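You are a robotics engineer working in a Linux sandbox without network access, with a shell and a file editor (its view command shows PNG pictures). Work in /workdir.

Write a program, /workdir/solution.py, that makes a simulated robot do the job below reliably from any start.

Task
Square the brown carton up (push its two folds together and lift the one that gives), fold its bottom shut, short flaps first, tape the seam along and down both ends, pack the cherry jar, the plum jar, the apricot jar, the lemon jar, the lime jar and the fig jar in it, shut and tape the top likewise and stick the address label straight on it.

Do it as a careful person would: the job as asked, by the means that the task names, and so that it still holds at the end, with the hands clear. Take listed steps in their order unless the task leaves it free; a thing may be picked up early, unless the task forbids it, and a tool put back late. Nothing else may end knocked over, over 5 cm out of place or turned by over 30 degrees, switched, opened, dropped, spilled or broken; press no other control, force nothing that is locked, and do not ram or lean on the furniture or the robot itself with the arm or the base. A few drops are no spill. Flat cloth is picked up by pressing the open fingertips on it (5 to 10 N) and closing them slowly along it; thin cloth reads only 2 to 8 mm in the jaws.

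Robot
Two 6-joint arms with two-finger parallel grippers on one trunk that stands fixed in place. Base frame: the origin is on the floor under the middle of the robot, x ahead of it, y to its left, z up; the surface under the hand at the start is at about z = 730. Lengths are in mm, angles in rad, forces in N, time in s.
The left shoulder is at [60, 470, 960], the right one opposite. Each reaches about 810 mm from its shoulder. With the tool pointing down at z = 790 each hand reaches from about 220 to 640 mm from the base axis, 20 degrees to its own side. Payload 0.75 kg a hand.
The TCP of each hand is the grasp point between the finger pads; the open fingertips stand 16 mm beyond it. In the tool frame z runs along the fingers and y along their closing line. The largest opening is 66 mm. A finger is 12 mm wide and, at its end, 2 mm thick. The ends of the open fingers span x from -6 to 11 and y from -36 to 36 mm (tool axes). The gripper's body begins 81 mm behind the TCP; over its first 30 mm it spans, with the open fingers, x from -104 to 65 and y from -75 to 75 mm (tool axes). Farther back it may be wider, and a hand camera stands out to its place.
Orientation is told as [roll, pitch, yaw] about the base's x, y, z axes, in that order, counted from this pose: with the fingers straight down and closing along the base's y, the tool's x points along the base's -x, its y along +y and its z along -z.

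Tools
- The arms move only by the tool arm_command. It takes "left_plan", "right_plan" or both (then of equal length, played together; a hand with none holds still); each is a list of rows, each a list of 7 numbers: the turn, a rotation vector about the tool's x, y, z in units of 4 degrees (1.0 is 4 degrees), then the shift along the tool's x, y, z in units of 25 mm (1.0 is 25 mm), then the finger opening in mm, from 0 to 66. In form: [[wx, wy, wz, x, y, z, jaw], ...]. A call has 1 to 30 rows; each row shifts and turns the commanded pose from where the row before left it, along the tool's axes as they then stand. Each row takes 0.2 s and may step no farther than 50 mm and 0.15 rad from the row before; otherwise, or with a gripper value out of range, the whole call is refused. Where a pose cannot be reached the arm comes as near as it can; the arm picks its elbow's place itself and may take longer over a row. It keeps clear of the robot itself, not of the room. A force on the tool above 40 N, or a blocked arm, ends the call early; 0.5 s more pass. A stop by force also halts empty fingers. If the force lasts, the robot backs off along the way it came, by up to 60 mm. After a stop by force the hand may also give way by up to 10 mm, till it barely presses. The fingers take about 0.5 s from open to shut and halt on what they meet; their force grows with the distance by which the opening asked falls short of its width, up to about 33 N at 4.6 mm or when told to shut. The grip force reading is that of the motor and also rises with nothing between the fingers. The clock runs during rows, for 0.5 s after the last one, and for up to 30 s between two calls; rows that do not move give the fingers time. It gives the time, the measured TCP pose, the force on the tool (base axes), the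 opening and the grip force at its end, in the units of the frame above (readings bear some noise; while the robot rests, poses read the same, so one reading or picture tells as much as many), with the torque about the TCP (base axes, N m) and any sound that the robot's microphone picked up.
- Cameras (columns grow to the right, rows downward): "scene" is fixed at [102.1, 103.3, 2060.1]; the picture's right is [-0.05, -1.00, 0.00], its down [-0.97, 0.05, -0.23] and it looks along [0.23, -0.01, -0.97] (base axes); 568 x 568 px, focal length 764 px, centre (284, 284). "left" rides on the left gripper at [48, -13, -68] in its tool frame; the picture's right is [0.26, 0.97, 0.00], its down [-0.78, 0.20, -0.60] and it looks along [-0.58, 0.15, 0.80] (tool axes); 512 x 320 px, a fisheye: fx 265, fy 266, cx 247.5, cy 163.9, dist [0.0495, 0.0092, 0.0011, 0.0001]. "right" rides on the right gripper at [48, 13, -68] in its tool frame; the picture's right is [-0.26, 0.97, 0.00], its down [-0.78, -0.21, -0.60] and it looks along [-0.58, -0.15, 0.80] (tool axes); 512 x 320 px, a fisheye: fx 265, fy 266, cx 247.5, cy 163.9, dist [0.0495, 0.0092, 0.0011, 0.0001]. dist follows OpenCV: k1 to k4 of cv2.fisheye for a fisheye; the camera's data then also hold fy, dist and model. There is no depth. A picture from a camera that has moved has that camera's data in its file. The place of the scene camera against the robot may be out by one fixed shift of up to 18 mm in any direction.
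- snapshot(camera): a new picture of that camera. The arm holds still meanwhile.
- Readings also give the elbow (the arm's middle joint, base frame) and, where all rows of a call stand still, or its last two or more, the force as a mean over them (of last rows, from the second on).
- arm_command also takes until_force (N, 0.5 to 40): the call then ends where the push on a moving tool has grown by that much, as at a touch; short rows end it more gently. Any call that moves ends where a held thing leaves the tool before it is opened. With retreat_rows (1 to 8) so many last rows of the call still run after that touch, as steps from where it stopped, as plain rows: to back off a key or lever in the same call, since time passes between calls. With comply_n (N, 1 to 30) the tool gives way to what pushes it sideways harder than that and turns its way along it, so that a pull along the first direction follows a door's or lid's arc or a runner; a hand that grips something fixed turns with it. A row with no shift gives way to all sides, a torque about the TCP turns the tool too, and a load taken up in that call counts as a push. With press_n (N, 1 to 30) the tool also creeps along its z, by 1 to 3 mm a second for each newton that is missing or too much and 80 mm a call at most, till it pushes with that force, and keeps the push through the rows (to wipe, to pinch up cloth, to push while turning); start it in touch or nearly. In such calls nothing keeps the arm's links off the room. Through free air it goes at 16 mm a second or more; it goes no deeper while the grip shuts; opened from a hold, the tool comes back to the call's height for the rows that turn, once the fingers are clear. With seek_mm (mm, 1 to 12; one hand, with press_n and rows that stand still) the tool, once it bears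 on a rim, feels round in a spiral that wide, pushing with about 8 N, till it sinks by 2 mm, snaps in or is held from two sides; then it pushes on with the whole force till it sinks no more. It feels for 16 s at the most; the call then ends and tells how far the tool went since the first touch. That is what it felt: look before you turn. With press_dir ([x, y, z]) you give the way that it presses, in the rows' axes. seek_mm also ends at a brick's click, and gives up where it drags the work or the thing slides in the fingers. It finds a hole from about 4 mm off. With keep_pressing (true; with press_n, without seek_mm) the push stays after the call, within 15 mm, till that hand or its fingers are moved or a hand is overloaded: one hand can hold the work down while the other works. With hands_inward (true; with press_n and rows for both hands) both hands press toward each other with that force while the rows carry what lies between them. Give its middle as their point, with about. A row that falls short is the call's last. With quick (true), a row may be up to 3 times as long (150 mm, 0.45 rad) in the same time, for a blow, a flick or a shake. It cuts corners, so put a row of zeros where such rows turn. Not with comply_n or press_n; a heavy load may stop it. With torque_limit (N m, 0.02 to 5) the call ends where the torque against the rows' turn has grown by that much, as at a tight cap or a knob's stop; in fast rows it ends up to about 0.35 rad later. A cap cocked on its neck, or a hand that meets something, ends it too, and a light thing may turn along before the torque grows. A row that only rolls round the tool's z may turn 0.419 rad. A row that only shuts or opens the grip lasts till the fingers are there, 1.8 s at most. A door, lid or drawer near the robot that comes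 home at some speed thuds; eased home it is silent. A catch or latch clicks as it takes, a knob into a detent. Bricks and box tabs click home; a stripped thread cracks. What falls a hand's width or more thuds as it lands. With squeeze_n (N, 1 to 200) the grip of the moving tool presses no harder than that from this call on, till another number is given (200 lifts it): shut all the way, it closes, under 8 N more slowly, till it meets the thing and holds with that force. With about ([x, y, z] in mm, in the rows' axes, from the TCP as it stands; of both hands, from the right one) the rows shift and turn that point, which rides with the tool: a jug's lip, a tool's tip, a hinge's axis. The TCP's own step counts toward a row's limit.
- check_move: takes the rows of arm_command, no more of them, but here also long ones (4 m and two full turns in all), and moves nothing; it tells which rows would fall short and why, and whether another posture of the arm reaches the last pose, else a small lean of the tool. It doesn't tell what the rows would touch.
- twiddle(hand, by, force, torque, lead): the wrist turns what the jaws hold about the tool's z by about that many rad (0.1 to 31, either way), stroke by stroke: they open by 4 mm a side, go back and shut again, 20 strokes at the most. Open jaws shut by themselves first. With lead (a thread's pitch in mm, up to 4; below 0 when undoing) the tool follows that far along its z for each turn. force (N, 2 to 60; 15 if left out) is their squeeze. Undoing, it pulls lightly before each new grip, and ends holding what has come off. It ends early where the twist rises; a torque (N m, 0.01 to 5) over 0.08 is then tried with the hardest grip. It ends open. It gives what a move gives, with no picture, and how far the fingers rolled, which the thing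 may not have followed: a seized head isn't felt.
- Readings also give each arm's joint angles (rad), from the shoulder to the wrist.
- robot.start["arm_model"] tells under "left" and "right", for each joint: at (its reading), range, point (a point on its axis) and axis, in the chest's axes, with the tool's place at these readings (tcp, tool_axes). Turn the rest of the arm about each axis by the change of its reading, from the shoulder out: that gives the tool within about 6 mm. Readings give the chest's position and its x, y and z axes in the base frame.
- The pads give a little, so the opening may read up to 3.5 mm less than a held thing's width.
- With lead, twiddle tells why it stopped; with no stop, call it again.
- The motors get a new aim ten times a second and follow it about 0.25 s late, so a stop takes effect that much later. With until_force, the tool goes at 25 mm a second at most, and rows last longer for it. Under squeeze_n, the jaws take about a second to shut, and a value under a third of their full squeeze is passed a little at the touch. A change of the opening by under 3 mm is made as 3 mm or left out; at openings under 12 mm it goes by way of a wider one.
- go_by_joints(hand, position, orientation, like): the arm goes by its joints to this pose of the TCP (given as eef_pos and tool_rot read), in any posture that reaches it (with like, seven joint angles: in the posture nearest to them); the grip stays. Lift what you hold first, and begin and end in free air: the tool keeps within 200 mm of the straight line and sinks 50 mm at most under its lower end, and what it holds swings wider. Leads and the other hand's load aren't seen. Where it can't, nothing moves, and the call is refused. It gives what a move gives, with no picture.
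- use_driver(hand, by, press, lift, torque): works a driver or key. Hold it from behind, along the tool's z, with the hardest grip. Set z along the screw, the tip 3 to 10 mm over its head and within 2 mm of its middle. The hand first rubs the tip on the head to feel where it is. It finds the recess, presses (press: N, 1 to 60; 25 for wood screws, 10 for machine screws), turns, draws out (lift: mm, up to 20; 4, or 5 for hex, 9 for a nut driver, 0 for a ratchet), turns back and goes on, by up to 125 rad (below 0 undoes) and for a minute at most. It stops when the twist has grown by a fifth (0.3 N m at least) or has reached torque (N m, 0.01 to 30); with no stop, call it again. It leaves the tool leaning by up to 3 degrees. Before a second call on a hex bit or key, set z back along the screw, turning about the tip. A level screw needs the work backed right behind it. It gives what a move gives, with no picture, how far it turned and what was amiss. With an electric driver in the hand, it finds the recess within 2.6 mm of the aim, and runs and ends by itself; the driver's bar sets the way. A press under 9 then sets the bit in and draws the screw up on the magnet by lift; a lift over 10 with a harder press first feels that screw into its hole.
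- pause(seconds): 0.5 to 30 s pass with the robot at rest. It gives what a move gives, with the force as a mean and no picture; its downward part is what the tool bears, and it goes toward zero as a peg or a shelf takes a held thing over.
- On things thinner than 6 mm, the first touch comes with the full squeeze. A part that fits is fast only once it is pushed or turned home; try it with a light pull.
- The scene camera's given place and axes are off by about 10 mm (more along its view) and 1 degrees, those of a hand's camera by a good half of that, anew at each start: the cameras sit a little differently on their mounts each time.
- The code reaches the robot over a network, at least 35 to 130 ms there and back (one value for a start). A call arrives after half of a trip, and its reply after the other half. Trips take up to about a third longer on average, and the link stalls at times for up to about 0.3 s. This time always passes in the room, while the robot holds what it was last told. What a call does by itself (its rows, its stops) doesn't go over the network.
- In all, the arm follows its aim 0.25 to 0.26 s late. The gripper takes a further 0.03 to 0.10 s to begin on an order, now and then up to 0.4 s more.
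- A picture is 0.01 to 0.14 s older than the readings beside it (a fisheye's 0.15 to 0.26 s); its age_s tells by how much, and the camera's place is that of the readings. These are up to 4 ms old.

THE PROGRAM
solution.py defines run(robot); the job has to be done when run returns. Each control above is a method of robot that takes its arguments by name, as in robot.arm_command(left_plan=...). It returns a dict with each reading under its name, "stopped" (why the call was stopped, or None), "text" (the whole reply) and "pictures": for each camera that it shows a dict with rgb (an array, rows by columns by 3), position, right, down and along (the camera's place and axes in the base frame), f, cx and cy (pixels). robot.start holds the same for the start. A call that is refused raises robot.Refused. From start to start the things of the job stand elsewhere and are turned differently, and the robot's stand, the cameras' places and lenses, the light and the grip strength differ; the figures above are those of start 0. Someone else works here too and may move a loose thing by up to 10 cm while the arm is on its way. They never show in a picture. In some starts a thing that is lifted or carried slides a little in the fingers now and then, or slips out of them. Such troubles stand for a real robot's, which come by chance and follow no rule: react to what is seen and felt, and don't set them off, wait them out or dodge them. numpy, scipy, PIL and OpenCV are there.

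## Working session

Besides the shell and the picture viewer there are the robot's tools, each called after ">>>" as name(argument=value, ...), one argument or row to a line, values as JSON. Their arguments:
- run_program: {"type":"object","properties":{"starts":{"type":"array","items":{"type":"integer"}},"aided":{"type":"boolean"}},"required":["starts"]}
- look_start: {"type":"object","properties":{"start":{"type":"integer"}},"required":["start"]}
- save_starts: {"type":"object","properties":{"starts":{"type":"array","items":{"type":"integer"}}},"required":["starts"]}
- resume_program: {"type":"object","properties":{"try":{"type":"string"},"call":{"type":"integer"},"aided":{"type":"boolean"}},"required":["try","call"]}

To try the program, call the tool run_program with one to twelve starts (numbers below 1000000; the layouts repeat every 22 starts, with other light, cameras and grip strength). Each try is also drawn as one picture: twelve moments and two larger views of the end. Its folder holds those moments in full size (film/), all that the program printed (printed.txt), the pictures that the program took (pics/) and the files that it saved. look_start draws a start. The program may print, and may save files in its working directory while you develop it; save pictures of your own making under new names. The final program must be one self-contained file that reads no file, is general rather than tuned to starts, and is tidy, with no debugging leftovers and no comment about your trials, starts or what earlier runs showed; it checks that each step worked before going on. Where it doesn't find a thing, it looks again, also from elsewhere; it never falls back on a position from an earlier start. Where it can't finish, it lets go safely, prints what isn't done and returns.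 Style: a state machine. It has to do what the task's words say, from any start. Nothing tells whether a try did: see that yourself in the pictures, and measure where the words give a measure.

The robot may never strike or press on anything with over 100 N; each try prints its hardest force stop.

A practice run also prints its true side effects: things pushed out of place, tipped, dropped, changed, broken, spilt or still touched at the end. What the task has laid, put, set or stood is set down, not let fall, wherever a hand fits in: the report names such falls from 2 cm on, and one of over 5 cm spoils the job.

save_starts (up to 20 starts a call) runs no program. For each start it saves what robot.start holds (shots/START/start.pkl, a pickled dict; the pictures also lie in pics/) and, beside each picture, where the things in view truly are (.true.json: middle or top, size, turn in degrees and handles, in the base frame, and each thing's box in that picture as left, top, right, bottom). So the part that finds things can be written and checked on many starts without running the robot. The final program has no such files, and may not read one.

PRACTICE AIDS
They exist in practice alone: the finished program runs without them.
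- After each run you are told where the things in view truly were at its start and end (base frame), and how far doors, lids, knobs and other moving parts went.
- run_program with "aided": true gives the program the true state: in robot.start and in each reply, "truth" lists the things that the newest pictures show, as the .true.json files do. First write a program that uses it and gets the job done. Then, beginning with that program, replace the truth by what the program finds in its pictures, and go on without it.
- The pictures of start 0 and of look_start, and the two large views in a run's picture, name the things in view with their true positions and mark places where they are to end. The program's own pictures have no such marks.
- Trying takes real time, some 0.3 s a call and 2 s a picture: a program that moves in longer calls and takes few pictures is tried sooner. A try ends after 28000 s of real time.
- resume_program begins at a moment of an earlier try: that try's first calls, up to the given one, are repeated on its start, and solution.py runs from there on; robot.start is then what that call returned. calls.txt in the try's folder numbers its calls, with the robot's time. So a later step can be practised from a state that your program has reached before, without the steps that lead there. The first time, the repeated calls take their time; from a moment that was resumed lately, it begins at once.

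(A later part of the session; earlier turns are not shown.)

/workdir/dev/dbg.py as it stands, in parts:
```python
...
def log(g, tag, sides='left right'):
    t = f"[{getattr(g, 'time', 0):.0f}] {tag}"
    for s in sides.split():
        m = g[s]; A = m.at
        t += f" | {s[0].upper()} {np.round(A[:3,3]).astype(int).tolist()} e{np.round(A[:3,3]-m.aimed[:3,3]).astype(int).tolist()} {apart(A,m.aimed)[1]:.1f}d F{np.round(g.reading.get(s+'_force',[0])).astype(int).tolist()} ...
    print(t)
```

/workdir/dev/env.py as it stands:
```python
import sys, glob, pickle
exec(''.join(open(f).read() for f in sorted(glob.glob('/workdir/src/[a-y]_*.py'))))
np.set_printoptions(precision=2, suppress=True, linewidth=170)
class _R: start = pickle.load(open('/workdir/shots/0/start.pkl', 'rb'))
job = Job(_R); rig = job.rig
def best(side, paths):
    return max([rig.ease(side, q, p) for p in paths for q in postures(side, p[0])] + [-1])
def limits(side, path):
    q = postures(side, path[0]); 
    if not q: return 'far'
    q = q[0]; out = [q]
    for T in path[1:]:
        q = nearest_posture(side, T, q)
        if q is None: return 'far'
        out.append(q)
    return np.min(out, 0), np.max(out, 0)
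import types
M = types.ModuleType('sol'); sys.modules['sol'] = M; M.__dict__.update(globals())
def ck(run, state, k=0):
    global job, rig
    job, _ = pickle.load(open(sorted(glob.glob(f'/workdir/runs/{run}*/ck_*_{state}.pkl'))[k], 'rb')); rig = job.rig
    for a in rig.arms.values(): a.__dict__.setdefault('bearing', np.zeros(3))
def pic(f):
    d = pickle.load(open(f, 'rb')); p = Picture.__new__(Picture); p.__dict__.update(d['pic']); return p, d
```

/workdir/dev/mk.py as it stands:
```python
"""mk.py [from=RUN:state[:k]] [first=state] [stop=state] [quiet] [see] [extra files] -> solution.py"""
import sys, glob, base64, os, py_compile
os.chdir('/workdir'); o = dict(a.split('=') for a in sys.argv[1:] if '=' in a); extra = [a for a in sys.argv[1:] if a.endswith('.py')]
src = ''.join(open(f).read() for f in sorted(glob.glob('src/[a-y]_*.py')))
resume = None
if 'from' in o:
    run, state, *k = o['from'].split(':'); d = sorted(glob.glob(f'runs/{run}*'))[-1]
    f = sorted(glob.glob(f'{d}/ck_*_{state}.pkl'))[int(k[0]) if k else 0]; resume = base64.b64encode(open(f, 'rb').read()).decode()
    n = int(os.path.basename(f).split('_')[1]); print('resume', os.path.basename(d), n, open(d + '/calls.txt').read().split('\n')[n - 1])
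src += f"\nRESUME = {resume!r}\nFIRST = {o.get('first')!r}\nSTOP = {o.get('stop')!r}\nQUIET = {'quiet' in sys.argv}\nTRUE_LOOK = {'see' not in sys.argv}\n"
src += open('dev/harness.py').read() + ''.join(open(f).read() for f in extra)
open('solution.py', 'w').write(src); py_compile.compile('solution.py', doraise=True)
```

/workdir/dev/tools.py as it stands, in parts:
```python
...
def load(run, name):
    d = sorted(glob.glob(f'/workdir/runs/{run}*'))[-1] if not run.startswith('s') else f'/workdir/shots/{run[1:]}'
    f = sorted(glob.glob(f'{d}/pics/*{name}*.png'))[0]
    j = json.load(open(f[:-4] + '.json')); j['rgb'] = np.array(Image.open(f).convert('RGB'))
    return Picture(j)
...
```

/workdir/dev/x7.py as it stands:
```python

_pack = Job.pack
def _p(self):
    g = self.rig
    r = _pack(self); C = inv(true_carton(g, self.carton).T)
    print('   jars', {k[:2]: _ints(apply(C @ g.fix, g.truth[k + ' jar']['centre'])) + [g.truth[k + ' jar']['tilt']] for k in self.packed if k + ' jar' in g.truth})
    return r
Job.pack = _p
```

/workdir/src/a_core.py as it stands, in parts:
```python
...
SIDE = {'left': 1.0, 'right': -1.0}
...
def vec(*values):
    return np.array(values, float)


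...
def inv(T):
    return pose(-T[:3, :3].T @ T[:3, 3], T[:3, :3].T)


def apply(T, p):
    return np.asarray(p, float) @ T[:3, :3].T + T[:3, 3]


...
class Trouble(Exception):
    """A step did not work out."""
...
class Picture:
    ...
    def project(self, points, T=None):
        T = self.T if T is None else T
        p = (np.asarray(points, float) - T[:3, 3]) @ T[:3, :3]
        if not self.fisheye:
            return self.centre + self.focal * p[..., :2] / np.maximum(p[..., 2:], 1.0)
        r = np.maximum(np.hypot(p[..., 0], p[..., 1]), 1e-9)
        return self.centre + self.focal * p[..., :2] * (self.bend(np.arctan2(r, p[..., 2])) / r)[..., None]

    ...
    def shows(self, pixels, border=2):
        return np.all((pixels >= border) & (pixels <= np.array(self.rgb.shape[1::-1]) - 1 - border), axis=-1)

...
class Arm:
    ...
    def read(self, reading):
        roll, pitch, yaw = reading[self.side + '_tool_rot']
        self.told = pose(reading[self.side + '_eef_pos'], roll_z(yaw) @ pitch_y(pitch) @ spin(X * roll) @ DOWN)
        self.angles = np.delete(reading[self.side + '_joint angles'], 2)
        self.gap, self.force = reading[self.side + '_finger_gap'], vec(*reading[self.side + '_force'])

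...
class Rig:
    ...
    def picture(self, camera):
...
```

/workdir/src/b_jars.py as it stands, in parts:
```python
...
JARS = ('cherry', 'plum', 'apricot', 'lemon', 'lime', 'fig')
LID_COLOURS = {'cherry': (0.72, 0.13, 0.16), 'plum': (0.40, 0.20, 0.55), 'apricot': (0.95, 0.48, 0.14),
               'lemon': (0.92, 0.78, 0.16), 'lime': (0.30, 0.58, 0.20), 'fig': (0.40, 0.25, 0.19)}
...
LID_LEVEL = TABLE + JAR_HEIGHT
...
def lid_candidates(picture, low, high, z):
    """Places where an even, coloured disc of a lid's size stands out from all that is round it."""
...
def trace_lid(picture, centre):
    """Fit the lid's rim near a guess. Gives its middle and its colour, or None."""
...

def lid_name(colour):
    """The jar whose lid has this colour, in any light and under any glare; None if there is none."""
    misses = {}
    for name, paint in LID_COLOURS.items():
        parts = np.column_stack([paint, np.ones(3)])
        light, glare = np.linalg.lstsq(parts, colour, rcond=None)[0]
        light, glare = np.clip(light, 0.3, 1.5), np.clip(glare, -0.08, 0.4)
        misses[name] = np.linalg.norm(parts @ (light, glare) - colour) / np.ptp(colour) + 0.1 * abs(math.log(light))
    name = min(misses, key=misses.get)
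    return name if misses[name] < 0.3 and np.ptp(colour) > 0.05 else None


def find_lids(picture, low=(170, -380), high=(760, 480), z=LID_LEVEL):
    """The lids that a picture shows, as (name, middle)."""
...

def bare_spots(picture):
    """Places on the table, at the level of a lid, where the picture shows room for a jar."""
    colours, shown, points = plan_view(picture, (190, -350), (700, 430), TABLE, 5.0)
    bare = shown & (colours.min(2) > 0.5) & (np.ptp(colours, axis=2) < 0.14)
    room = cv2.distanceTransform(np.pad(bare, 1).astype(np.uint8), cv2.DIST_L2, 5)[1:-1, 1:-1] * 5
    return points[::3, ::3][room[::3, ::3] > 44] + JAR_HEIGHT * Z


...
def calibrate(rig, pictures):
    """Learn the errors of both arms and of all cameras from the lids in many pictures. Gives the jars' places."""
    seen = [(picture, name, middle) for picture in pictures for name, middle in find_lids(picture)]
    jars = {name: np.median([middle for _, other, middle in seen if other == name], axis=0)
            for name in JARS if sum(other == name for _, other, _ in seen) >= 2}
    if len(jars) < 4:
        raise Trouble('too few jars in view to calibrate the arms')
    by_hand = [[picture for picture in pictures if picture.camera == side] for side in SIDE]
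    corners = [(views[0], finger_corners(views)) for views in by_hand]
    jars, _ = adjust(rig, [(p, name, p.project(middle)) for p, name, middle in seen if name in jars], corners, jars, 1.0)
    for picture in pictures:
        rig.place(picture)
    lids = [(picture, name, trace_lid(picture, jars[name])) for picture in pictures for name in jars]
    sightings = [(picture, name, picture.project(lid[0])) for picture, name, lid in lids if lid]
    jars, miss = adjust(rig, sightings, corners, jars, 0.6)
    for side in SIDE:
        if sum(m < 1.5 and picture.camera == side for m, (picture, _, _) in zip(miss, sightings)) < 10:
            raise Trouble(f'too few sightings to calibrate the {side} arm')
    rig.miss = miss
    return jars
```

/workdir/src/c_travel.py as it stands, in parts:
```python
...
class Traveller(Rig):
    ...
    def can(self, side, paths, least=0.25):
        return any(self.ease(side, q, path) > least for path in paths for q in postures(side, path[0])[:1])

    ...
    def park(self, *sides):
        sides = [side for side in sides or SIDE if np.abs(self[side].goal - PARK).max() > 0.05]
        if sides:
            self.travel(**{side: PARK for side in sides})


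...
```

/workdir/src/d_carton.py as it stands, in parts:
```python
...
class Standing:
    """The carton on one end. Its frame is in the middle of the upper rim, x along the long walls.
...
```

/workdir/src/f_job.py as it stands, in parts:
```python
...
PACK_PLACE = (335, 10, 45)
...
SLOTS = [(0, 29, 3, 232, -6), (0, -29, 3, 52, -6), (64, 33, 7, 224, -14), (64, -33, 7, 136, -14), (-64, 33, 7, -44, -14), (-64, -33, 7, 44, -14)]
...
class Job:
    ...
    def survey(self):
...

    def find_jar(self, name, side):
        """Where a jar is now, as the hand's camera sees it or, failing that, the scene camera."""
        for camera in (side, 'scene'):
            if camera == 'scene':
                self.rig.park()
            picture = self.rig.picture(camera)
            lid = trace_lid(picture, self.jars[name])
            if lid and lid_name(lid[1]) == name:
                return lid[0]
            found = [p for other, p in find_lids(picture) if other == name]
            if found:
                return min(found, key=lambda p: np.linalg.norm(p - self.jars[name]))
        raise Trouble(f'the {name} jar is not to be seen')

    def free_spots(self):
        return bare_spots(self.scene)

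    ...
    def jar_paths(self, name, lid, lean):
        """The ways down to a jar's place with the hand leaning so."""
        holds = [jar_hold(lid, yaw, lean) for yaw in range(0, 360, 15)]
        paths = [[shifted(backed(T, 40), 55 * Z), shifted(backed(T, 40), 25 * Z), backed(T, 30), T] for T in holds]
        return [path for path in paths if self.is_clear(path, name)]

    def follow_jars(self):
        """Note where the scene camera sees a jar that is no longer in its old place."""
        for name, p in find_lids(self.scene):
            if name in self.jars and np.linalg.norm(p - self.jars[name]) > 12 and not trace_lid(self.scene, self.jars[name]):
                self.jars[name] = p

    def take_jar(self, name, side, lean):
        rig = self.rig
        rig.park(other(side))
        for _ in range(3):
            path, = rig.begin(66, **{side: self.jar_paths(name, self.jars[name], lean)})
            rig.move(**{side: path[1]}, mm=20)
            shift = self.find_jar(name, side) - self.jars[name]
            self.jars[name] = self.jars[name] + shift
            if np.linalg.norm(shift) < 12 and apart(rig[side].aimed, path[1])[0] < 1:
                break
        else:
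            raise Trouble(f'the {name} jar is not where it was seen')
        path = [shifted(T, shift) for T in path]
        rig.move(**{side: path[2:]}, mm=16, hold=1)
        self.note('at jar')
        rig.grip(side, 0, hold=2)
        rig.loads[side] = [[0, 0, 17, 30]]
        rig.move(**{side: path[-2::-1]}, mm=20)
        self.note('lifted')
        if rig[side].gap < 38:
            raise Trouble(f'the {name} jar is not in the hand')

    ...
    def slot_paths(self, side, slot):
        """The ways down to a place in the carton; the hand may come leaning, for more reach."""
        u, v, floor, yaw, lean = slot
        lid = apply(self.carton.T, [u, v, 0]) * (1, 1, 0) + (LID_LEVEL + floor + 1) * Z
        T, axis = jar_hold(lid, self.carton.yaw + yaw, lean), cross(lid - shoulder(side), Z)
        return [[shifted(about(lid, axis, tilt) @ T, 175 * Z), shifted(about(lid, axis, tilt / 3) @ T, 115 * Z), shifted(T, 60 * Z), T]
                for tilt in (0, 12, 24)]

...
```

```bash
cd /workdir; cat > dev/g1.py <<'E'
exec(open('/workdir/dev/env.py').read())
ims=[]
for f in ('p_333_scene','p_340_right','p_342_scene'):
    p,d=pic(f'runs/077_start0/{f}.pkl')
    print(f, [(n,np.round(m[:2])) for n,m in find_lids(p)])
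    t=d['truth'].get('cherry jar'); 
    if t:
        c=apply(d['fix'],[*t['centre'][:2],LID_LEVEL]); print(' true',c, p.project(c), trace_lid(p,c))
        print(' cands', np.round(lid_candidates(p,(170,-380),(760,480),LID_LEVEL))[:, :2].tolist())
    im=p.rgb.copy(); im=cv2.resize(im,(int(im.shape[1]*568/im.shape[0]),568)); ims.append(im)
cv2.imwrite('v/a.png', np.hstack(ims[:2])[..., ::-1])
E
timeout 100 python3 dev/g1.py
```

```text
p_333_scene [('lemon', array([576., 101.])), ('apricot', array([ 513., -117.])), ('lime', array([505., -34.])), ('fig', array([ 440., -188.]))]
 true [ 282.4  -113.38  776.  ] [414.46 344.81] (array([ 282.93, -114.65,  776.  ]), array([1.02, 0.72, 0.75], dtype=float32))
 cands [[574.0, 100.0], [512.0, -114.0], [302.0, -178.0], [506.0, -34.0], [442.0, -188.0], [284.0, -118.0], [450.0, 470.0], [170.0, 452.0], [464.0, -316.0], [374.0, -316.0], [170.0, 404.0], [286.0, -318.0], [748.0, 286.0], [726.0, 464.0]]
p_340_right [('fig', array([ 441., -187.]))]
 true [ 282.4  -113.38  776.  ] [243.24  65.79] (array([ 282.49, -113.83,  776.  ]), array([0.25, 0.1 , 0.12], dtype=float32))
 cands [[436.0, -188.0], [278.0, -118.0], [384.0, -180.0], [288.0, -86.0], [436.0, -58.0], [472.0, -48.0], [412.0, -184.0], [284.0, -156.0], [496.0, -110.0], [300.0, -24.0]]
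p_342_scene [('lemon', array([576., 102.])), ('apricot', array([ 513., -117.])), ('lime', array([505., -34.])), ('fig', array([ 440., -188.]))]
 true [ 282.4  -113.38  776.  ] [414.46 344.81] (array([ 283.07, -114.43,  776.  ]), array([1.01, 0.71, 0.75], dtype=float32))
 cands [[574.0, 100.0], [512.0, -118.0], [302.0, -178.0], [506.0, -34.0], [442.0, -188.0], [450.0, 470.0], [284.0, -118.0], [170.0, 454.0], [464.0, -316.0], [170.0, 406.0], [748.0, 286.0], [376.0, -318.0], [726.0, 464.0], [508.0, 472.0]]
```

View /workdir/v/a.png

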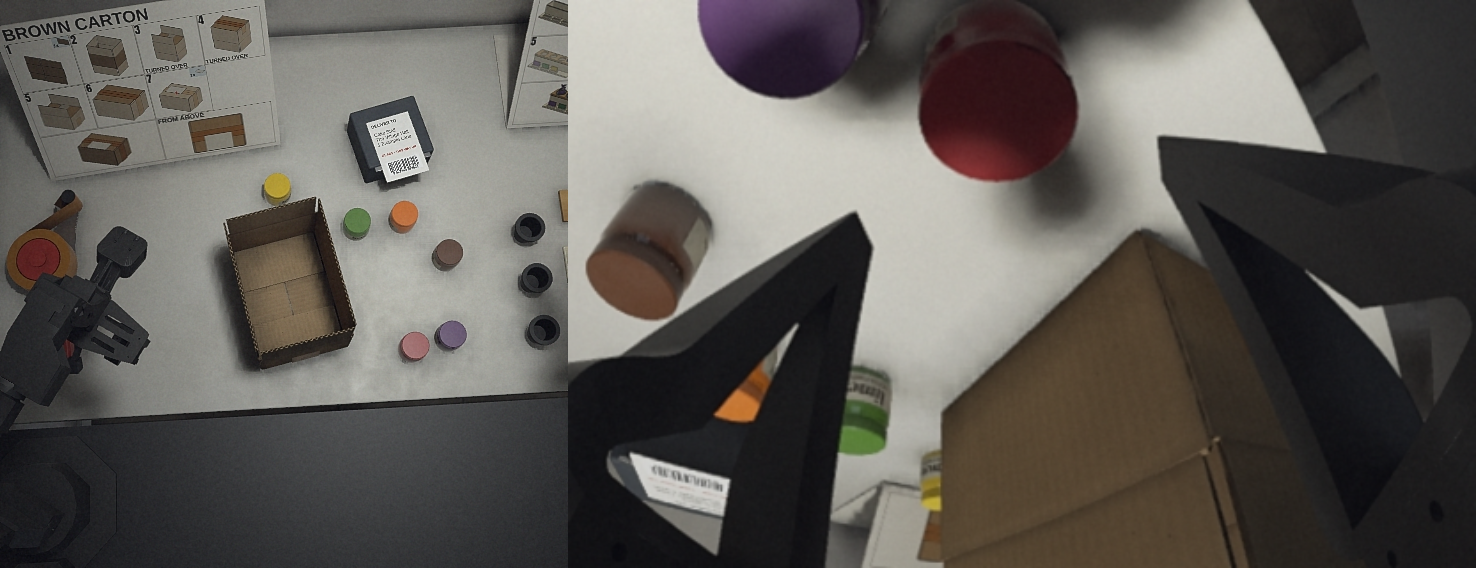

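```bash
cd /workdir; cat dev/t_lids.py; cat dev/layouts.py; ls runs/*/p_*.pkl | wc -l; cat > dev/g2.py <<'E'
exec(open('/workdir/dev/env.py').read())
import json, os
rows=[]
for f in sorted(glob.glob('runs/0[4-7]*/p_*.pkl')):
    try: p,d=pic(f)
    except Exception as e: continue
    if d.get('fix') is None or not d['truth']: continue
    for n in JARS:
        t=d['truth'].get(n+' jar')
        if t:
            c=apply(d['fix'],[*t['centre'][:2],t['centre'][2]+23])
            if not p.shows(p.project(c)): continue
            r=trace_lid(p,c)
            if r and np.linalg.norm(r[0]-c)<6: rows.append((n,p.camera,f,r[1]))
for s in range(22):
    S=pickle.load(open(f'shots/{s}/start.pkl','rb'))
    for cam,data in S['pictures'].items():
        p=Picture(cam,data); T=json.load(open(glob.glob(f'shots/{s}/pics/*{cam}.true.json')[0]))
        T=T if isinstance(T,list) else T.get('things',T)
        for t in T:
            n=t['name'].split()[0]
            if n in JARS and t['name'].endswith('jar'):
                b=t['box']; c=vec(*t['centre'][:2],LID_LEVEL)
                cands=lid_candidates(p,c[:2]-70,c[:2]+70,LID_LEVEL)
                best_=[]
                for g in cands:
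                    r=trace_lid(p,g)
                    if r: best_.append(r)
                if best_:
                    r=min(best_,key=lambda r:np.linalg.norm(r[0]-c))
                    if np.linalg.norm(r[0]-c)<28: rows.append((n,cam,f's{s}',r[1]))
pickle.dump(rows,open('dev/lidcols.pkl','wb'))
for n in JARS:
    C=np.array([r[3] for r in rows if r[0]==n]); ch=np.ptp(C,axis=1)
    hue=np.degrees(np.arctan2(math.sqrt(3)*(C[:,1]-C[:,2]),2*C[:,0]-C[:,1]-C[:,2]))
    print(n,len(C),'hue',np.percentile(hue,[0,2,50,98,100]),'chroma',np.percentile(ch,[0,2,50,98,100]),'min',np.percentile(C.min(1),[0,2,50,98,100]))
E
timeout 500 python3 dev/g2.py
```

```text
import sys, pickle, time, json; sys.path.insert(0,'/workdir'); sys.path.insert(0,'/workdir/dev')
exec(open('/workdir/src/a_core.py').read()+open('/workdir/src/b_jars.py').read())
np.set_printoptions(precision=2,suppress=True,linewidth=170)
def pics(f):
    P,truth,LOG=pickle.load(open(f,'rb')); out=[]
    for d in P: p=Picture.__new__(Picture); p.__dict__.update(d); out.append(p)
    return out,truth
if __name__=='__main__':
  for st in (0,2,5,9,14,21):
    P,truth=pics(f'/workdir/runs/040_start{st}/survey.pkl'); tr={t['name'].split()[0]:vec(*t['centre'][:2],776) for t in json.load(open(f'/workdir/shots/{st}/pics/000_scene.true.json'))['things'] if 'jar' in t['name']}
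    t0=time.time(); ims=[]
    print(st,end=': ')
    for p in P:
        f=find_lids(p); im=p.rgb.copy()
        print(p.camera[0],' '.join(f'{n[:2]}{np.linalg.norm(c-tr[n]):.0f}' for n,c in f),end=' | ')
        for n,c in f:
            cv2.polylines(im,[np.round(p.project(c+24*np.array([level(a) for a in range(0,360,20)]))*8).astype(np.int32)],True,(0,255,255),1,cv2.LINE_AA,3); cv2.putText(im,n[:2],tuple(p.project(c).astype(int)),0,.4,(255,255,255))
        ims.append(im)
    print('%.1fs'%(time.time()-t0))
    if str(st) in sys.argv:
        from tools import tile; tile(ims[1:]+[cv2.resize(ims[0],(320,320))],3)
import json,glob,numpy as np,math
from PIL import Image,ImageDraw
def true_things(st): return {t['name'].replace('brown carton ',''):t for c in ('left','right','scene') for t in json.load(open(f'/workdir/shots/{st%22}/pics/000_{c}.true.json'))['things']}
def flat(st):
    t=true_things(st)['inside']; yaw=t['yaw']+90; a=np.array([math.cos(math.radians(yaw)),math.sin(math.radians(yaw))]); b=np.array([-a[1],a[0]])
    return np.array(t['top'][:2])+50*a-75*b,yaw,a,b
if __name__=='__main__':
    W=Image.new('RGB',(6*300,4*230),'white'); s=0.3
    for st in range(22):
        im=Image.new('RGB',(296,226),(235,235,235)); d=ImageDraw.Draw(im); P=lambda p:((680-p[1])*s,(800-p[0])*s)
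        c,yaw,a,b=flat(st); T=true_things(st)
        d.polygon([P(c+i*131*a+j*180*b) for i,j in((1,1),(1,-1),(-1,-1),(-1,1))],fill=(190,140,90))
        for k,t in T.items():
            if 'jar' in k: x,y=P(t['centre']); d.ellipse([x-24*s,y-24*s,x+24*s,y+24*s],fill='red'); d.text((x-4,y-5),k[:2],fill='black')
            if 'label' in k: x,y=P(t['centre']); d.rectangle([x-60*s,y-75*s,x+60*s,y+45*s],outline='black')
            if 'gun' in k: x,y=P(t['centre']); d.ellipse([x-60*s,y-60*s,x+60*s,y+60*s],outline='blue')
        for x in(200,400,600): d.line([P((x,680)),P((x,-300))],fill=(150,150,255))
        for y in(-200,0,200,400): d.line([P((800,y)),P((100,y))],fill=(150,150,255) if y else 'green')
        d.text((2,2),f'{st} c{c.round().astype(int).tolist()} yaw{yaw}',fill='black')
        W.paste(im,(300*(st%6),230*(st//6)))
    W.save('v/a.png')
120Traceback (most recent call last):
  File "/workdir/dev/g2.py", line 23, in <module>
    b=t['box']; c=vec(*t['centre'][:2],LID_LEVEL)
      ~^^^^^^^
KeyError: 'box'
```

```bash
cd /workdir; sed -i "s/b=t\['box'\]; //" dev/g2.py; timeout 500 python3 dev/g2.py; ls runs/*/p_*.pkl | sed 's/\/p_.*//' | sort | uniq -c | tr '\n' ' '; ls runs/040_start0
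```

```text
cherry 108 hue [-9.51 -7.31 -5.77 -2.02 -1.65] chroma [0.16 0.23 0.3  0.56 0.58] min [0.1  0.23 0.71 0.76 0.81]
plum 104 hue [-92.32 -91.34 -89.11 -79.5  -76.43] chroma [0.09 0.11 0.19 0.29 0.31] min [0.13 0.24 0.59 0.62 0.67]
apricot 84 hue [18.7  21.06 21.84 27.33 27.52] chroma [0.31 0.56 0.79 0.95 0.98] min [0.2  0.22 0.41 0.46 0.54]
lemon 105 hue [47.17 47.71 49.66 53.14 53.43] chroma [0.25 0.35 0.8  0.88 0.89] min [0.14 0.21 0.36 0.55 0.61]
lime 88 hue [ 91.38  92.94  98.84 100.38 102.47] chroma [0.17 0.26 0.3  0.4  0.4 ] min [0.24 0.3  0.48 0.5  0.51]
fig 87 hue [-17.17  -9.29  11.92  18.01  18.63] chroma [0.05 0.05 0.15 0.25 0.29] min [0.15 0.17 0.47 0.59 0.76]
     22 runs/042_start0       1 runs/043_start0       2 runs/044_start0       1 runs/045_start0       1 runs/046_start0       1 runs/050_start0       1 runs/051_start0       4 runs/052_start0       4 runs/053_start0       5 runs/054_start0       3 runs/055_start0       7 runs/056_start0       3 runs/057_start0       6 runs/058_start0       4 runs/059_start0       2 runs/060_start0       1 runs/061_start0       3 runs/062_start0       3 runs/063_start0       3 runs/064_start0       3 runs/066_start0       3 runs/067_start0       3 runs/068_start0       2 runs/069_start0       8 runs/070_start0       1 runs/071_start0       5 runs/072_start0       3 runs/073_start0       5 runs/074_start0       4 runs/075_start0       2 runs/076_start0       4 runs/077_start0 calls.txt
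film
film.png
pics
printed.txt
solution.py
survey.pkl
```

```bash
cd /workdir; cat > dev/g3.py <<'E'
exec(open('/workdir/dev/env.py').read())
rows=pickle.load(open('dev/lidcols.pkl','rb'))
def misfit(colour,name,k=0.1):
    parts = np.column_stack([LID_COLOURS[name], np.ones(3)])
    light, glare = np.linalg.lstsq(parts, colour, rcond=None)[0]
    light, glare = np.clip(light, 0.15, 1.5), np.clip(glare, -0.05, 0.75)
    return np.linalg.norm(parts @ (light, glare) - colour) / (np.ptp(colour)+0.02) + k * abs(math.log(light))
for k in (0.05,0.1,0.15):
  bad=0; worst=0
  for n,cam,f,c in rows:
    m={j:misfit(c,j,k) for j in JARS}; b=min(m,key=m.get); worst=max(worst,m[n])
    if b!=n or m[n]>0.3:
        bad+=1
        if k==0.1: print(n,cam,f[-25:],c,b,round(m[b],2),round(m[n],2))
  print(k,bad,worst)
E
timeout 100 python3 dev/g3.py
```

```text
0.05 6 0.36648102152603834
fig scene 56_start0/p_165_scene.pkl [0.22 0.17 0.18] fig 0.39 0.39
fig scene 56_start0/p_168_scene.pkl [0.23 0.17 0.18] fig 0.37 0.37
fig scene 63_start0/p_206_scene.pkl [0.3  0.24 0.24] fig 0.32 0.32
fig scene s9 [0.22 0.17 0.18] fig 0.45 0.45
fig right s9 [0.2  0.15 0.16] fig 0.38 0.38
fig scene s16 [0.34 0.27 0.28] fig 0.35 0.35
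apricot scene s17 [0.51 0.3  0.2 ] fig 0.16 0.17
0.1 7 0.44522124251424355
0.15 8 0.5239614635024487
```

```bash
cd /workdir; python3 - <<'E'
import re
p='src/b_jars.py'; s=open(p).read()
a=s.index('def lid_name(colour):'); b=s.index('def bare_spots')
s=s[:a]+'''def lid_misfit(colour, name):
    """How badly a colour fits that of a jar's lid, in any light and under any glare; under 1 it fits."""
    parts = np.column_stack([LID_COLOURS[name], np.ones(3)])
    light, glare = np.clip(np.linalg.lstsq(parts, colour, rcond=None)[0], (0.15, -0.05), (1.5, 0.75))
    miss = np.linalg.norm(parts @ (light, glare) - colour) / (np.ptp(colour) + 0.1) + 0.06 * abs(math.log(light))
    return miss / 0.27 if np.ptp(colour) > 0.04 else 9.0


def lid_name(colour):
    return min(JARS, key=lambda name: lid_misfit(colour, name))


def find_lids(picture, low=(170, -380), high=(760, 480), z=LID_LEVEL):
    """The lids that a picture shows, as (middle, colour)."""
    found = []
    for guess in lid_candidates(picture, low, high, z):
        lid = trace_lid(picture, guess)
        if lid and lid_misfit(lid[1], lid_name(lid[1])) < 1 and all(np.linalg.norm(lid[0] - other) > 20 for other, _ in found):
            found.append(lid)
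    return found


'''+s[b:]
s=s.replace("seen = [(picture, name, middle) for picture in pictures for name, middle in find_lids(picture)]","seen = [(picture, lid_name(colour), middle) for picture in pictures for middle, colour in find_lids(picture)]")
open(p,'w').write(s)
p='src/f_job.py'; s=open(p).read()
a=s.index('    def find_jar(self'); b=s.index('    def free_spots')
s=s[:a]+'''    def spot_jar(self, picture, name):
        """Where a picture shows a jar: at its old place or, if it has been moved, where no other one is known to be."""
        lid = trace_lid(picture, self.jars[name])
        if lid and lid_misfit(lid[1], name) < 1.5:
            return lid[0]
        strays = [(p, colour) for p, colour in find_lids(picture) if lid_misfit(colour, name) < 1
                  and all(np.linalg.norm(p - known) > 25 for other, known in self.jars.items() if other != name)]
        return min(strays, key=lambda lid: lid_misfit(lid[1], name) + np.linalg.norm(lid[0] - self.jars[name]) / 300, default=[None])[0]

    def find_jar(self, name, side):
        """Where a jar is now, as the hand's camera sees it or, failing that, the scene camera."""
        for camera in (side, 'scene'):
            if camera == 'scene':
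                self.rig.park()
            place = self.spot_jar(self.rig.picture(camera), name)
            if place is not None:
                return place
        raise Trouble(f'the {name} jar is not to be seen')

'''+s[b:]
a=s.index('    def follow_jars'); b=s.index('    def take_jar')
s=s[:a]+'''    def follow_jars(self):
        """Note where the scene camera sees a jar that is no longer in its old place."""
        for name, old in self.jars.items():
            place = self.spot_jar(self.scene, name)
            if place is not None and 8 < np.linalg.norm(place - old) < 150:
                self.jars[name] = place

'''+s[b:]
open(p,'w').write(s)
E
cat > dev/g3.py <<'E'
exec(open('/workdir/dev/env.py').read())
rows=pickle.load(open('dev/lidcols.pkl','rb'))
for n,cam,f,c in rows:
    m={j:lid_misfit(c,j) for j in JARS}; b=min(m,key=m.get)
    if b!=n or m[n]>0.8: print(n,cam,f[-25:],c,b,round(m[b],2),round(m[n],2))
for st in (0,2,5,9,14,21):
    P,truth,LOG=pickle.load(open(f'runs/040_start{st}/survey.pkl','rb')); import json
    tr={t['name'].split()[0]:vec(*t['centre'][:2],776) for t in json.load(open(f'/workdir/shots/{st}/pics/000_scene.true.json'))['things'] if 'jar' in t['name']}
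    out=[]
    for d in P:
        p=Picture.__new__(Picture); p.__dict__.update(d); f=find_lids(p)
        out.append(str(len(f))+''.join(f'!{lid_name(c)}' for m,c in f if np.linalg.norm(m-tr[lid_name(c)])>45))
    print(st,out)
E
timeout 300 python3 dev/g3.py; python3 dev/mk.py from=075:draw_near stop=fold_short dev/x7.py
```

```text
fig scene s9 [0.22 0.17 0.18] fig 0.86 0.86
0 ['6', '6!apricot!plum!fig!cherry', '5', '6', '4', '5!lemon', '5', '4', '4!fig', '5!apricot', '2!fig']
2 ['6', '1', '5', '1', '4', '6!fig', '6', '2', '5!apricot', '5!apricot', '3']
5 ['6', '4!fig', '6', '4', '5', '6!cherry', '4', '2', '3', '5', '4']
9 ['6', '4!lemon', '4', '3', '3', '5', '5!lime', '4', '3', '5!plum', '2!lime']
14 ['5!lime!lemon!apricot!fig', '4', '5', '5!fig!plum', '3', '5', '4', '4', '4', '6', '5']
21 ['6', '6!plum!lemon!fig', '3', '5!fig', '3', '5', '1', '4!cherry', '3', '6!fig', '6!lemon!fig']
resume 075_start0 332 332 595.1 s snapshot
```

>>> resume_program(
  try="075_start0",
  call=332,
  aided=true,
)

```text
start 0: the program ran to its end; ended at 686 s after 53 calls; force stops 0; side effects: none; picture: runs/078_start0/film.png
truly, at the start (base frame, mm): cherry jar middle [352.0, -91.0, 753.0], turned 42.0 degrees; brown carton inside top [357.0, 255.0, 808.0], turned -90.0 degrees; plum jar middle [296.0, -181.0, 753.0], turned 144.0 degrees; apricot jar middle [512.0, -121.0, 753.0], turned -179.0 degrees; lemon jar middle [577.0, 97.0, 753.0], turned -28.0 degrees; lime jar middle [504.0, -38.0, 753.0], turned -81.0 degrees; fig jar middle [438.0, -191.0, 753.0], turned 176.0 degrees; address label middle [624.0, -114.0, 805.0], turned -76.0 degrees; brown carton back wall middle [406.0, 105.0, 741.0], turned to 178.0 degrees (shut 90.0,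 open 0.0); brown carton back bottom flap middle [312.0, 105.0, 741.0], turned to 0.0 degrees (shut 90.0, open 0.0); brown carton right wall middle [406.0, 75.0, 734.0], turned to 2.0 degrees (shut 90.0, open 0.0); brown carton right bottom flap middle [316.0, 75.0, 734.0], turned to -0.0 degrees (shut 90.0, open 0.0); brown carton back top flap middle [500.0, 105.0, 741.0], turned to 0.0 degrees (shut 90.0, open 0.0); brown carton left wall middle [407.0, 285.0, 738.0], turned to 2.0 degrees (shut 90.0, open 0.0); brown carton front bottom flap middle [313.0, 255.0, 732.0], turned to 0.0 degrees (shut 90.0, open 0.0); brown carton left bottom flap middle [317.0, 285.0, 738.0], turned to 0.0 degrees (shut 90.0, open 0.0)
truly, at the end (base frame, mm): brown carton middle [279.0, 64.0, 787.0], turned 43.0 degrees; cherry jar middle [370.0, -144.0, 753.0], turned 27.0 degrees; brown carton inside top [331.0, 7.0, 738.0], turned 43.0 degrees; plum jar middle [296.0, -181.0, 753.0], turned 144.0 degrees; apricot jar middle [512.0, -121.0, 753.0], turned -179.0 degrees; lemon jar middle [577.0, 97.0, 753.0], turned -28.0 degrees; lime jar middle [504.0, -38.0, 753.0], turned -81.0 degrees; fig jar middle [438.0, -191.0, 753.0], turned 176.0 degrees; address label middle [624.0, -114.0, 805.0], turned -76.0 degrees; growing cup middle [295.0, -335.0, 752.0], turned -90.0 degrees; brown carton front top flap middle [261.0, 83.0, 871.0], turned to -43.3 degrees (shut 90.0, open 0.0); chives name plate middle [280.0, -435.0, 754.0], turned -90.0 degrees; brown carton left top flap middle [233.0, -83.0, 866.0], turned to -44.6 degrees (shut 90.0, open 0.0); growing cup middle [385.0, -335.0, 752.0], turned -90.0 degrees; brown carton right top flap middle [428.0, 97.0, 868.0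], turned to -41.4 degrees (shut 90.0, open 0.0); thyme name plate middle [280.0, -510.0, 754.0], turned -90.0 degrees
truly, parts that move: brown carton back wall turns from 90 (shut) to 0 (open) degrees: 178 at the start, 90.2 to 178 on the way, 90.3 at the end; brown carton back bottom flap turns from 90 (shut) to 0 (open) degrees: 0 at the start, 0 to 90.1 on the way, 90.1 at the end; brown carton right wall turns from 90 (shut) to 0 (open) degrees: 2 at the start, 2 to 89.8 on the way, 89.7 at the end; brown carton right bottom flap turns from 90 (shut) to 0 (open) degrees: -0 at the start, -0 to 89.8 on the way, 89.8 at the end; brown carton back top flap turns from 90 (shut) to 0 (open) degrees: 0 at the start, -83.2 to 1.3 on the way, -41.5 at the end; brown carton left wall turns from 90 (shut) to 0 (open) degrees: 2 at the start, 2 to 89.8 on the way, 89.7 at the end; brown carton front bottom flap turns from 90 (shut) to 0 (open) degrees: 0 at the start, 0 to 90.2 on the way, 90.2 at the end; brown carton left bottom flap turns from 90 (shut) to 0 (open) degrees: 0 at the start, 0 to 89.9 on the way, 89.8 at the end
  [595] look S[383,92,12,0,0,1,0,0] t[0.0,0.01,843.37]
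draw_near @333
  [604] at jar R e[3,0,-1] 0d F[-3,-3,2] g66 S[382,91,11,0,0,1,0,1] t[-0.0,-0.0,843.67]
  [608] lifted R e[1,-1,0] 0d F[0,-1,-5] g47 S[382,91,11,0,0,1,0,1] t[-0.0,-0.0,843.67]
  [612] jar down R e[2,0,0] 1d F[-4,-4,4] g47 S[383,90,11,0,0,1,0,1] t[0.0,-0.01,843.93]
  [617] look S[382,92,12,0,0,1,0,0] t[0.0,0.01,843.28]
draw_near @350
  [624] pinched L e[-1,2,1] 0d F[-2,0,5] g2 S[382,93,11,0,0,0,0,1] t[-0.0,-0.0,843.47]
  [632] look S[334,11,44,0,0,0,0,1] t[-0.0,0.0,843.2]
spread @360
  [644] spread L e[-1,0,0] 0d F[0,-1,2] g60 R e[2,1,1] 1d F[1,2,3] g62 S[334,10,44,0,0,0,0,1] t[-0.0,0.0,843.11]
  [647] spread L e[4,-1,6] 1d F[7,-8,2] g60 R e[-5,7,7] 1d F[-4,1,5] g60 S[334,10,43,0,0,-31,0,-29] t[-0.0,0.01,843.14]
  [650] spread L e[2,-1,5] 1d F[1,-2,7] g60 R e[0,5,9] 2d F[0,3,7] g59 S[334,11,43,0,0,-86,0,-83] t[0.0,-0.0,843.38]
  [652] spread L e[2,1,3] 0d F[-3,7,0] g60 R e[1,2,0] 1d F[-1,0,-4] g59 S[334,10,43,0,0,-44,0,-42] t[0.0,0.0,843.17]
  [653] spread L e[2,2,0] 0d F[0,0,-3] g60 R e[0,3,1] 1d F[0,0,-3] g59 S[334,10,43,0,0,-44,0,-42] t[-0.0,0.0,843.12]
  [661] look S[334,11,43,0,0,-44,0,-42] t[-0.0,-0.0,843.2]
  [671] spread L e[-3,0,6] 0d F[2,-1,3] g60 R e[3,-2,0] 1d F[1,2,2] g59 S[334,10,43,0,0,-44,0,-42] t[-0.0,0.0,843.12]
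  [673] spread L e[-2,-2,11] 1d F[-7,2,5] g60 R e[5,2,10] 1d F[3,5,5] g59 S[334,10,43,0,-30,-43,-28,-42] t[0.0,-0.0,843.21]
  [676] spread L e[-1,-1,10] 1d F[0,-2,5] g60 R e[5,2,4] 1d F[2,2,6] g59 S[335,10,42,0,-82,-44,-88,-42] t[-0.0,-0.01,843.44]
  [678] spread L e[-1,1,1] 0d F[-1,2,-4] g60 R e[3,1,5] 1d F[-2,-4,-1] g59 S[333,11,43,0,-41,-43,-45,-42] t[-0.0,-0.0,843.22]
  [679] spread L e[0,0,1] 0d F[0,1,-3] g60 R e[1,1,3] 0d F[-1,0,-3] g59 S[333,11,43,0,-41,-43,-45,-42] t[0.0,0.0,843.11]
  [685] look S[333,11,43,0,-41,-43,-45,-42] t[0.0,0.0,843.2]
pack @384
TROUBLE the cherry jar is out of reach [1655, 1513]
  [685] at S[333,11,43,0,-41,-43,-45,-42] t[0.0,0.0,843.2]
```

View /workdir/runs/078_start0/film.png

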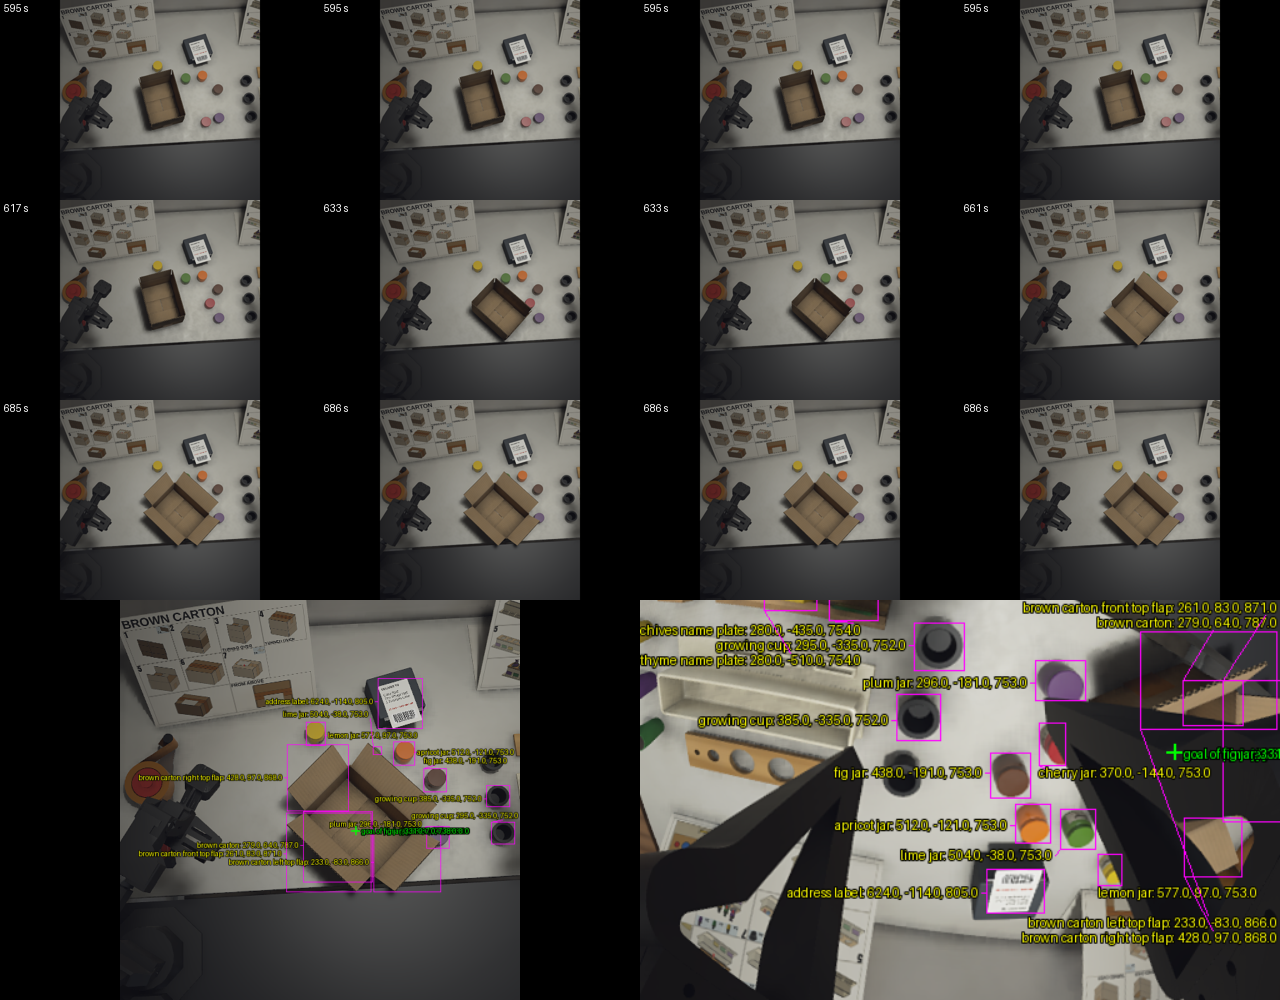

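```bash
cd /workdir; cat > dev/g4.py <<'E'
exec(open('/workdir/dev/env.py').read())
ck('078','pack')
print(job.carton.values, job.carton.rim)
for n,p in job.jars.items():
    print(n,p[:2], apply(inv(job.carton.T),p)[:2])
    for lean in (-6,-14,12,28,-28,42):
        P=job.jar_paths(n,p,lean); print('   ',lean,len(P),[round(best(s,P),2) for s in SIDE])
for slot in SLOTS: print(slot,[round(best(s,job.slot_paths(s,slot)),2) for s in SIDE])
E
timeout 300 python3 dev/g4.py
```

```text
[332.84  11.05  42.68   0.3  -41.4  -43.3  -44.6  -41.5 ] 845.0
cherry [ 370. -140.] [ -75.08 -136.24]
    -6 0 [-1, -1]
    -14 0 [-1, -1]
    12 0 [-1, -1]
    28 0 [-1, -1]
    -28 0 [-1, -1]
    42 0 [-1, -1]
plum [ 298.38 -179.1 ] [-154.24 -116.43]
    -6 0 [-1, -1]
    -14 2 [-1, 0.35]
    12 0 [-1, -1]
    28 0 [-1, -1]
    -28 7 [-1, 0.35]
    42 9 [-1, 0.35]
apricot [ 513.6  -117.13] [  45.98 -216.78]
    -6 17 [-1, np.float64(0.28)]
    -14 14 [-1, 0.35]
    12 21 [-1, np.float64(0.34)]
    28 14 [-1, 0.35]
    -28 11 [-1, 0.35]
    42 11 [-1, 0.35]
lemon [575.9  101.19] [239.79 -98.52]
    -6 17 [-1, -1]
    -14 14 [np.float64(0.09), -1]
    12 19 [np.float64(0.05), -1]
    28 14 [np.float64(0.25), -1]
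    -28 15 [np.float64(0.26), -1]
    42 15 [np.float64(0.31), -1]
lime [504.97 -34.23] [  95.85 -149.99]
    -6 0 [-1, -1]
    -14 0 [-1, -1]
    12 0 [-1, -1]
    28 0 [-1, -1]
    -28 7 [-1, np.float64(0.21)]
    42 0 [-1, -1]
fig [ 440.39 -187.53] [ -55.55 -218.9 ]
    -6 18 [-1, 0.35]
    -14 15 [-1, 0.35]
    12 21 [-1, 0.35]
    28 15 [-1, 0.35]
    -28 13 [-1, 0.35]
    42 11 [-1, 0.35]
(0, 29, 3, 232, -6) [0.35, np.float64(0.32)]
(0, -29, 3, 52, -6) [np.float64(0.3), np.float64(0.24)]
(64, 33, 7, 224, -14) [0.35, np.float64(0.17)]
(64, -33, 7, 136, -14) [0.35, np.float64(0.16)]
(-64, 33, 7, -44, -14) [np.float64(0.32), 0.35]
(-64, -33, 7, 44, -14) [np.float64(0.34), 0.35]
```

```bash
cd /workdir; cat > dev/g4.py <<'E'
exec(open('/workdir/dev/env.py').read())
import time
job.carton=Standing(*PACK_PLACE,0,-44,-44,-44,-44,rim=845); job.jars={}
t0=time.time()
print('     '+''.join(f'{y:5d}' for y in range(320,-321,-40)))
for x in range(640,179,-30):
    line=''
    for y in range(320,-321,-40):
        p=vec(x,y,LID_LEVEL); c='.'
        for leans,chars in (((-6,-14),'LR'),((12,28,-28,42,-42),'lr')):
            got=[[rig.can(s,job.jar_paths('a',p,l),0.15) for l in leans] for s in SIDE]
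            f=all if chars=='LR' else any
            w=''.join(ch for ch,g in zip(chars,got) if f(g))
            if w: c=w; break
        line+=f'{c:>5s}'
    print(f'{x:5d}'+line)
print(time.time()-t0)
E
timeout 550 python3 dev/g4.py; python3 dev/layouts.py
```

```text
       320  280  240  200  160  120   80   40    0  -40  -80 -120 -160 -200 -240 -280 -320
  640    L    l    l    l    l    l    .    .    .    .    .    r    r    r    r    r    R
  610    L    L    L    l    l    l    l    .    .    .    r    r    r    r    R    R    R
  580    L    L    L    L    l    l    l    .    .    r    r    r    r    R    R    R    R
  550    L    L    L    L    L    l    l    .    .    r    r    R    R    R    R    R    R
  520    L    L    L    L    L    l    l    .    .    r    r    R    R    R    R    R    R
  490    L    L    L    L    L    l    l    .    .    r    r    R    R    R    R    R    R
  460    L    L    L    L    l    l    .    .    .    r    r    R    R    R    R    R    R
  430    L    L    L    L    l    l    .    .    .    .    r    r    R    R    R    R    R
  400    L    L    L    l    l    .    .    .    .    .    r    r    r    R    R    R    R
  370    L    L    L    l    l    .    .    .    .    .    .    r    r    R    R    R    R
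  340    L    L    L    l    l    .    .    .    .    .    .    .    r    R    R    R    R
  310    L    L    L    l    l    .    .    .    .    .    .    .    r    R    R    R    R
  280    L    L    L    L    l    l    .    .    .    .    .    .    r    R    R    R    R
  250    L    L    L    L    l    .    .    .    .    .    .    .    r    R    R    R    R
  220    L    L    L    L    l    .    .    .    .    .    .    .    r    r    R    R    R
  190    l    l    l    l    .    .    .    .    .    .    .    .    .    .    r    r    r
6.950974941253662
```

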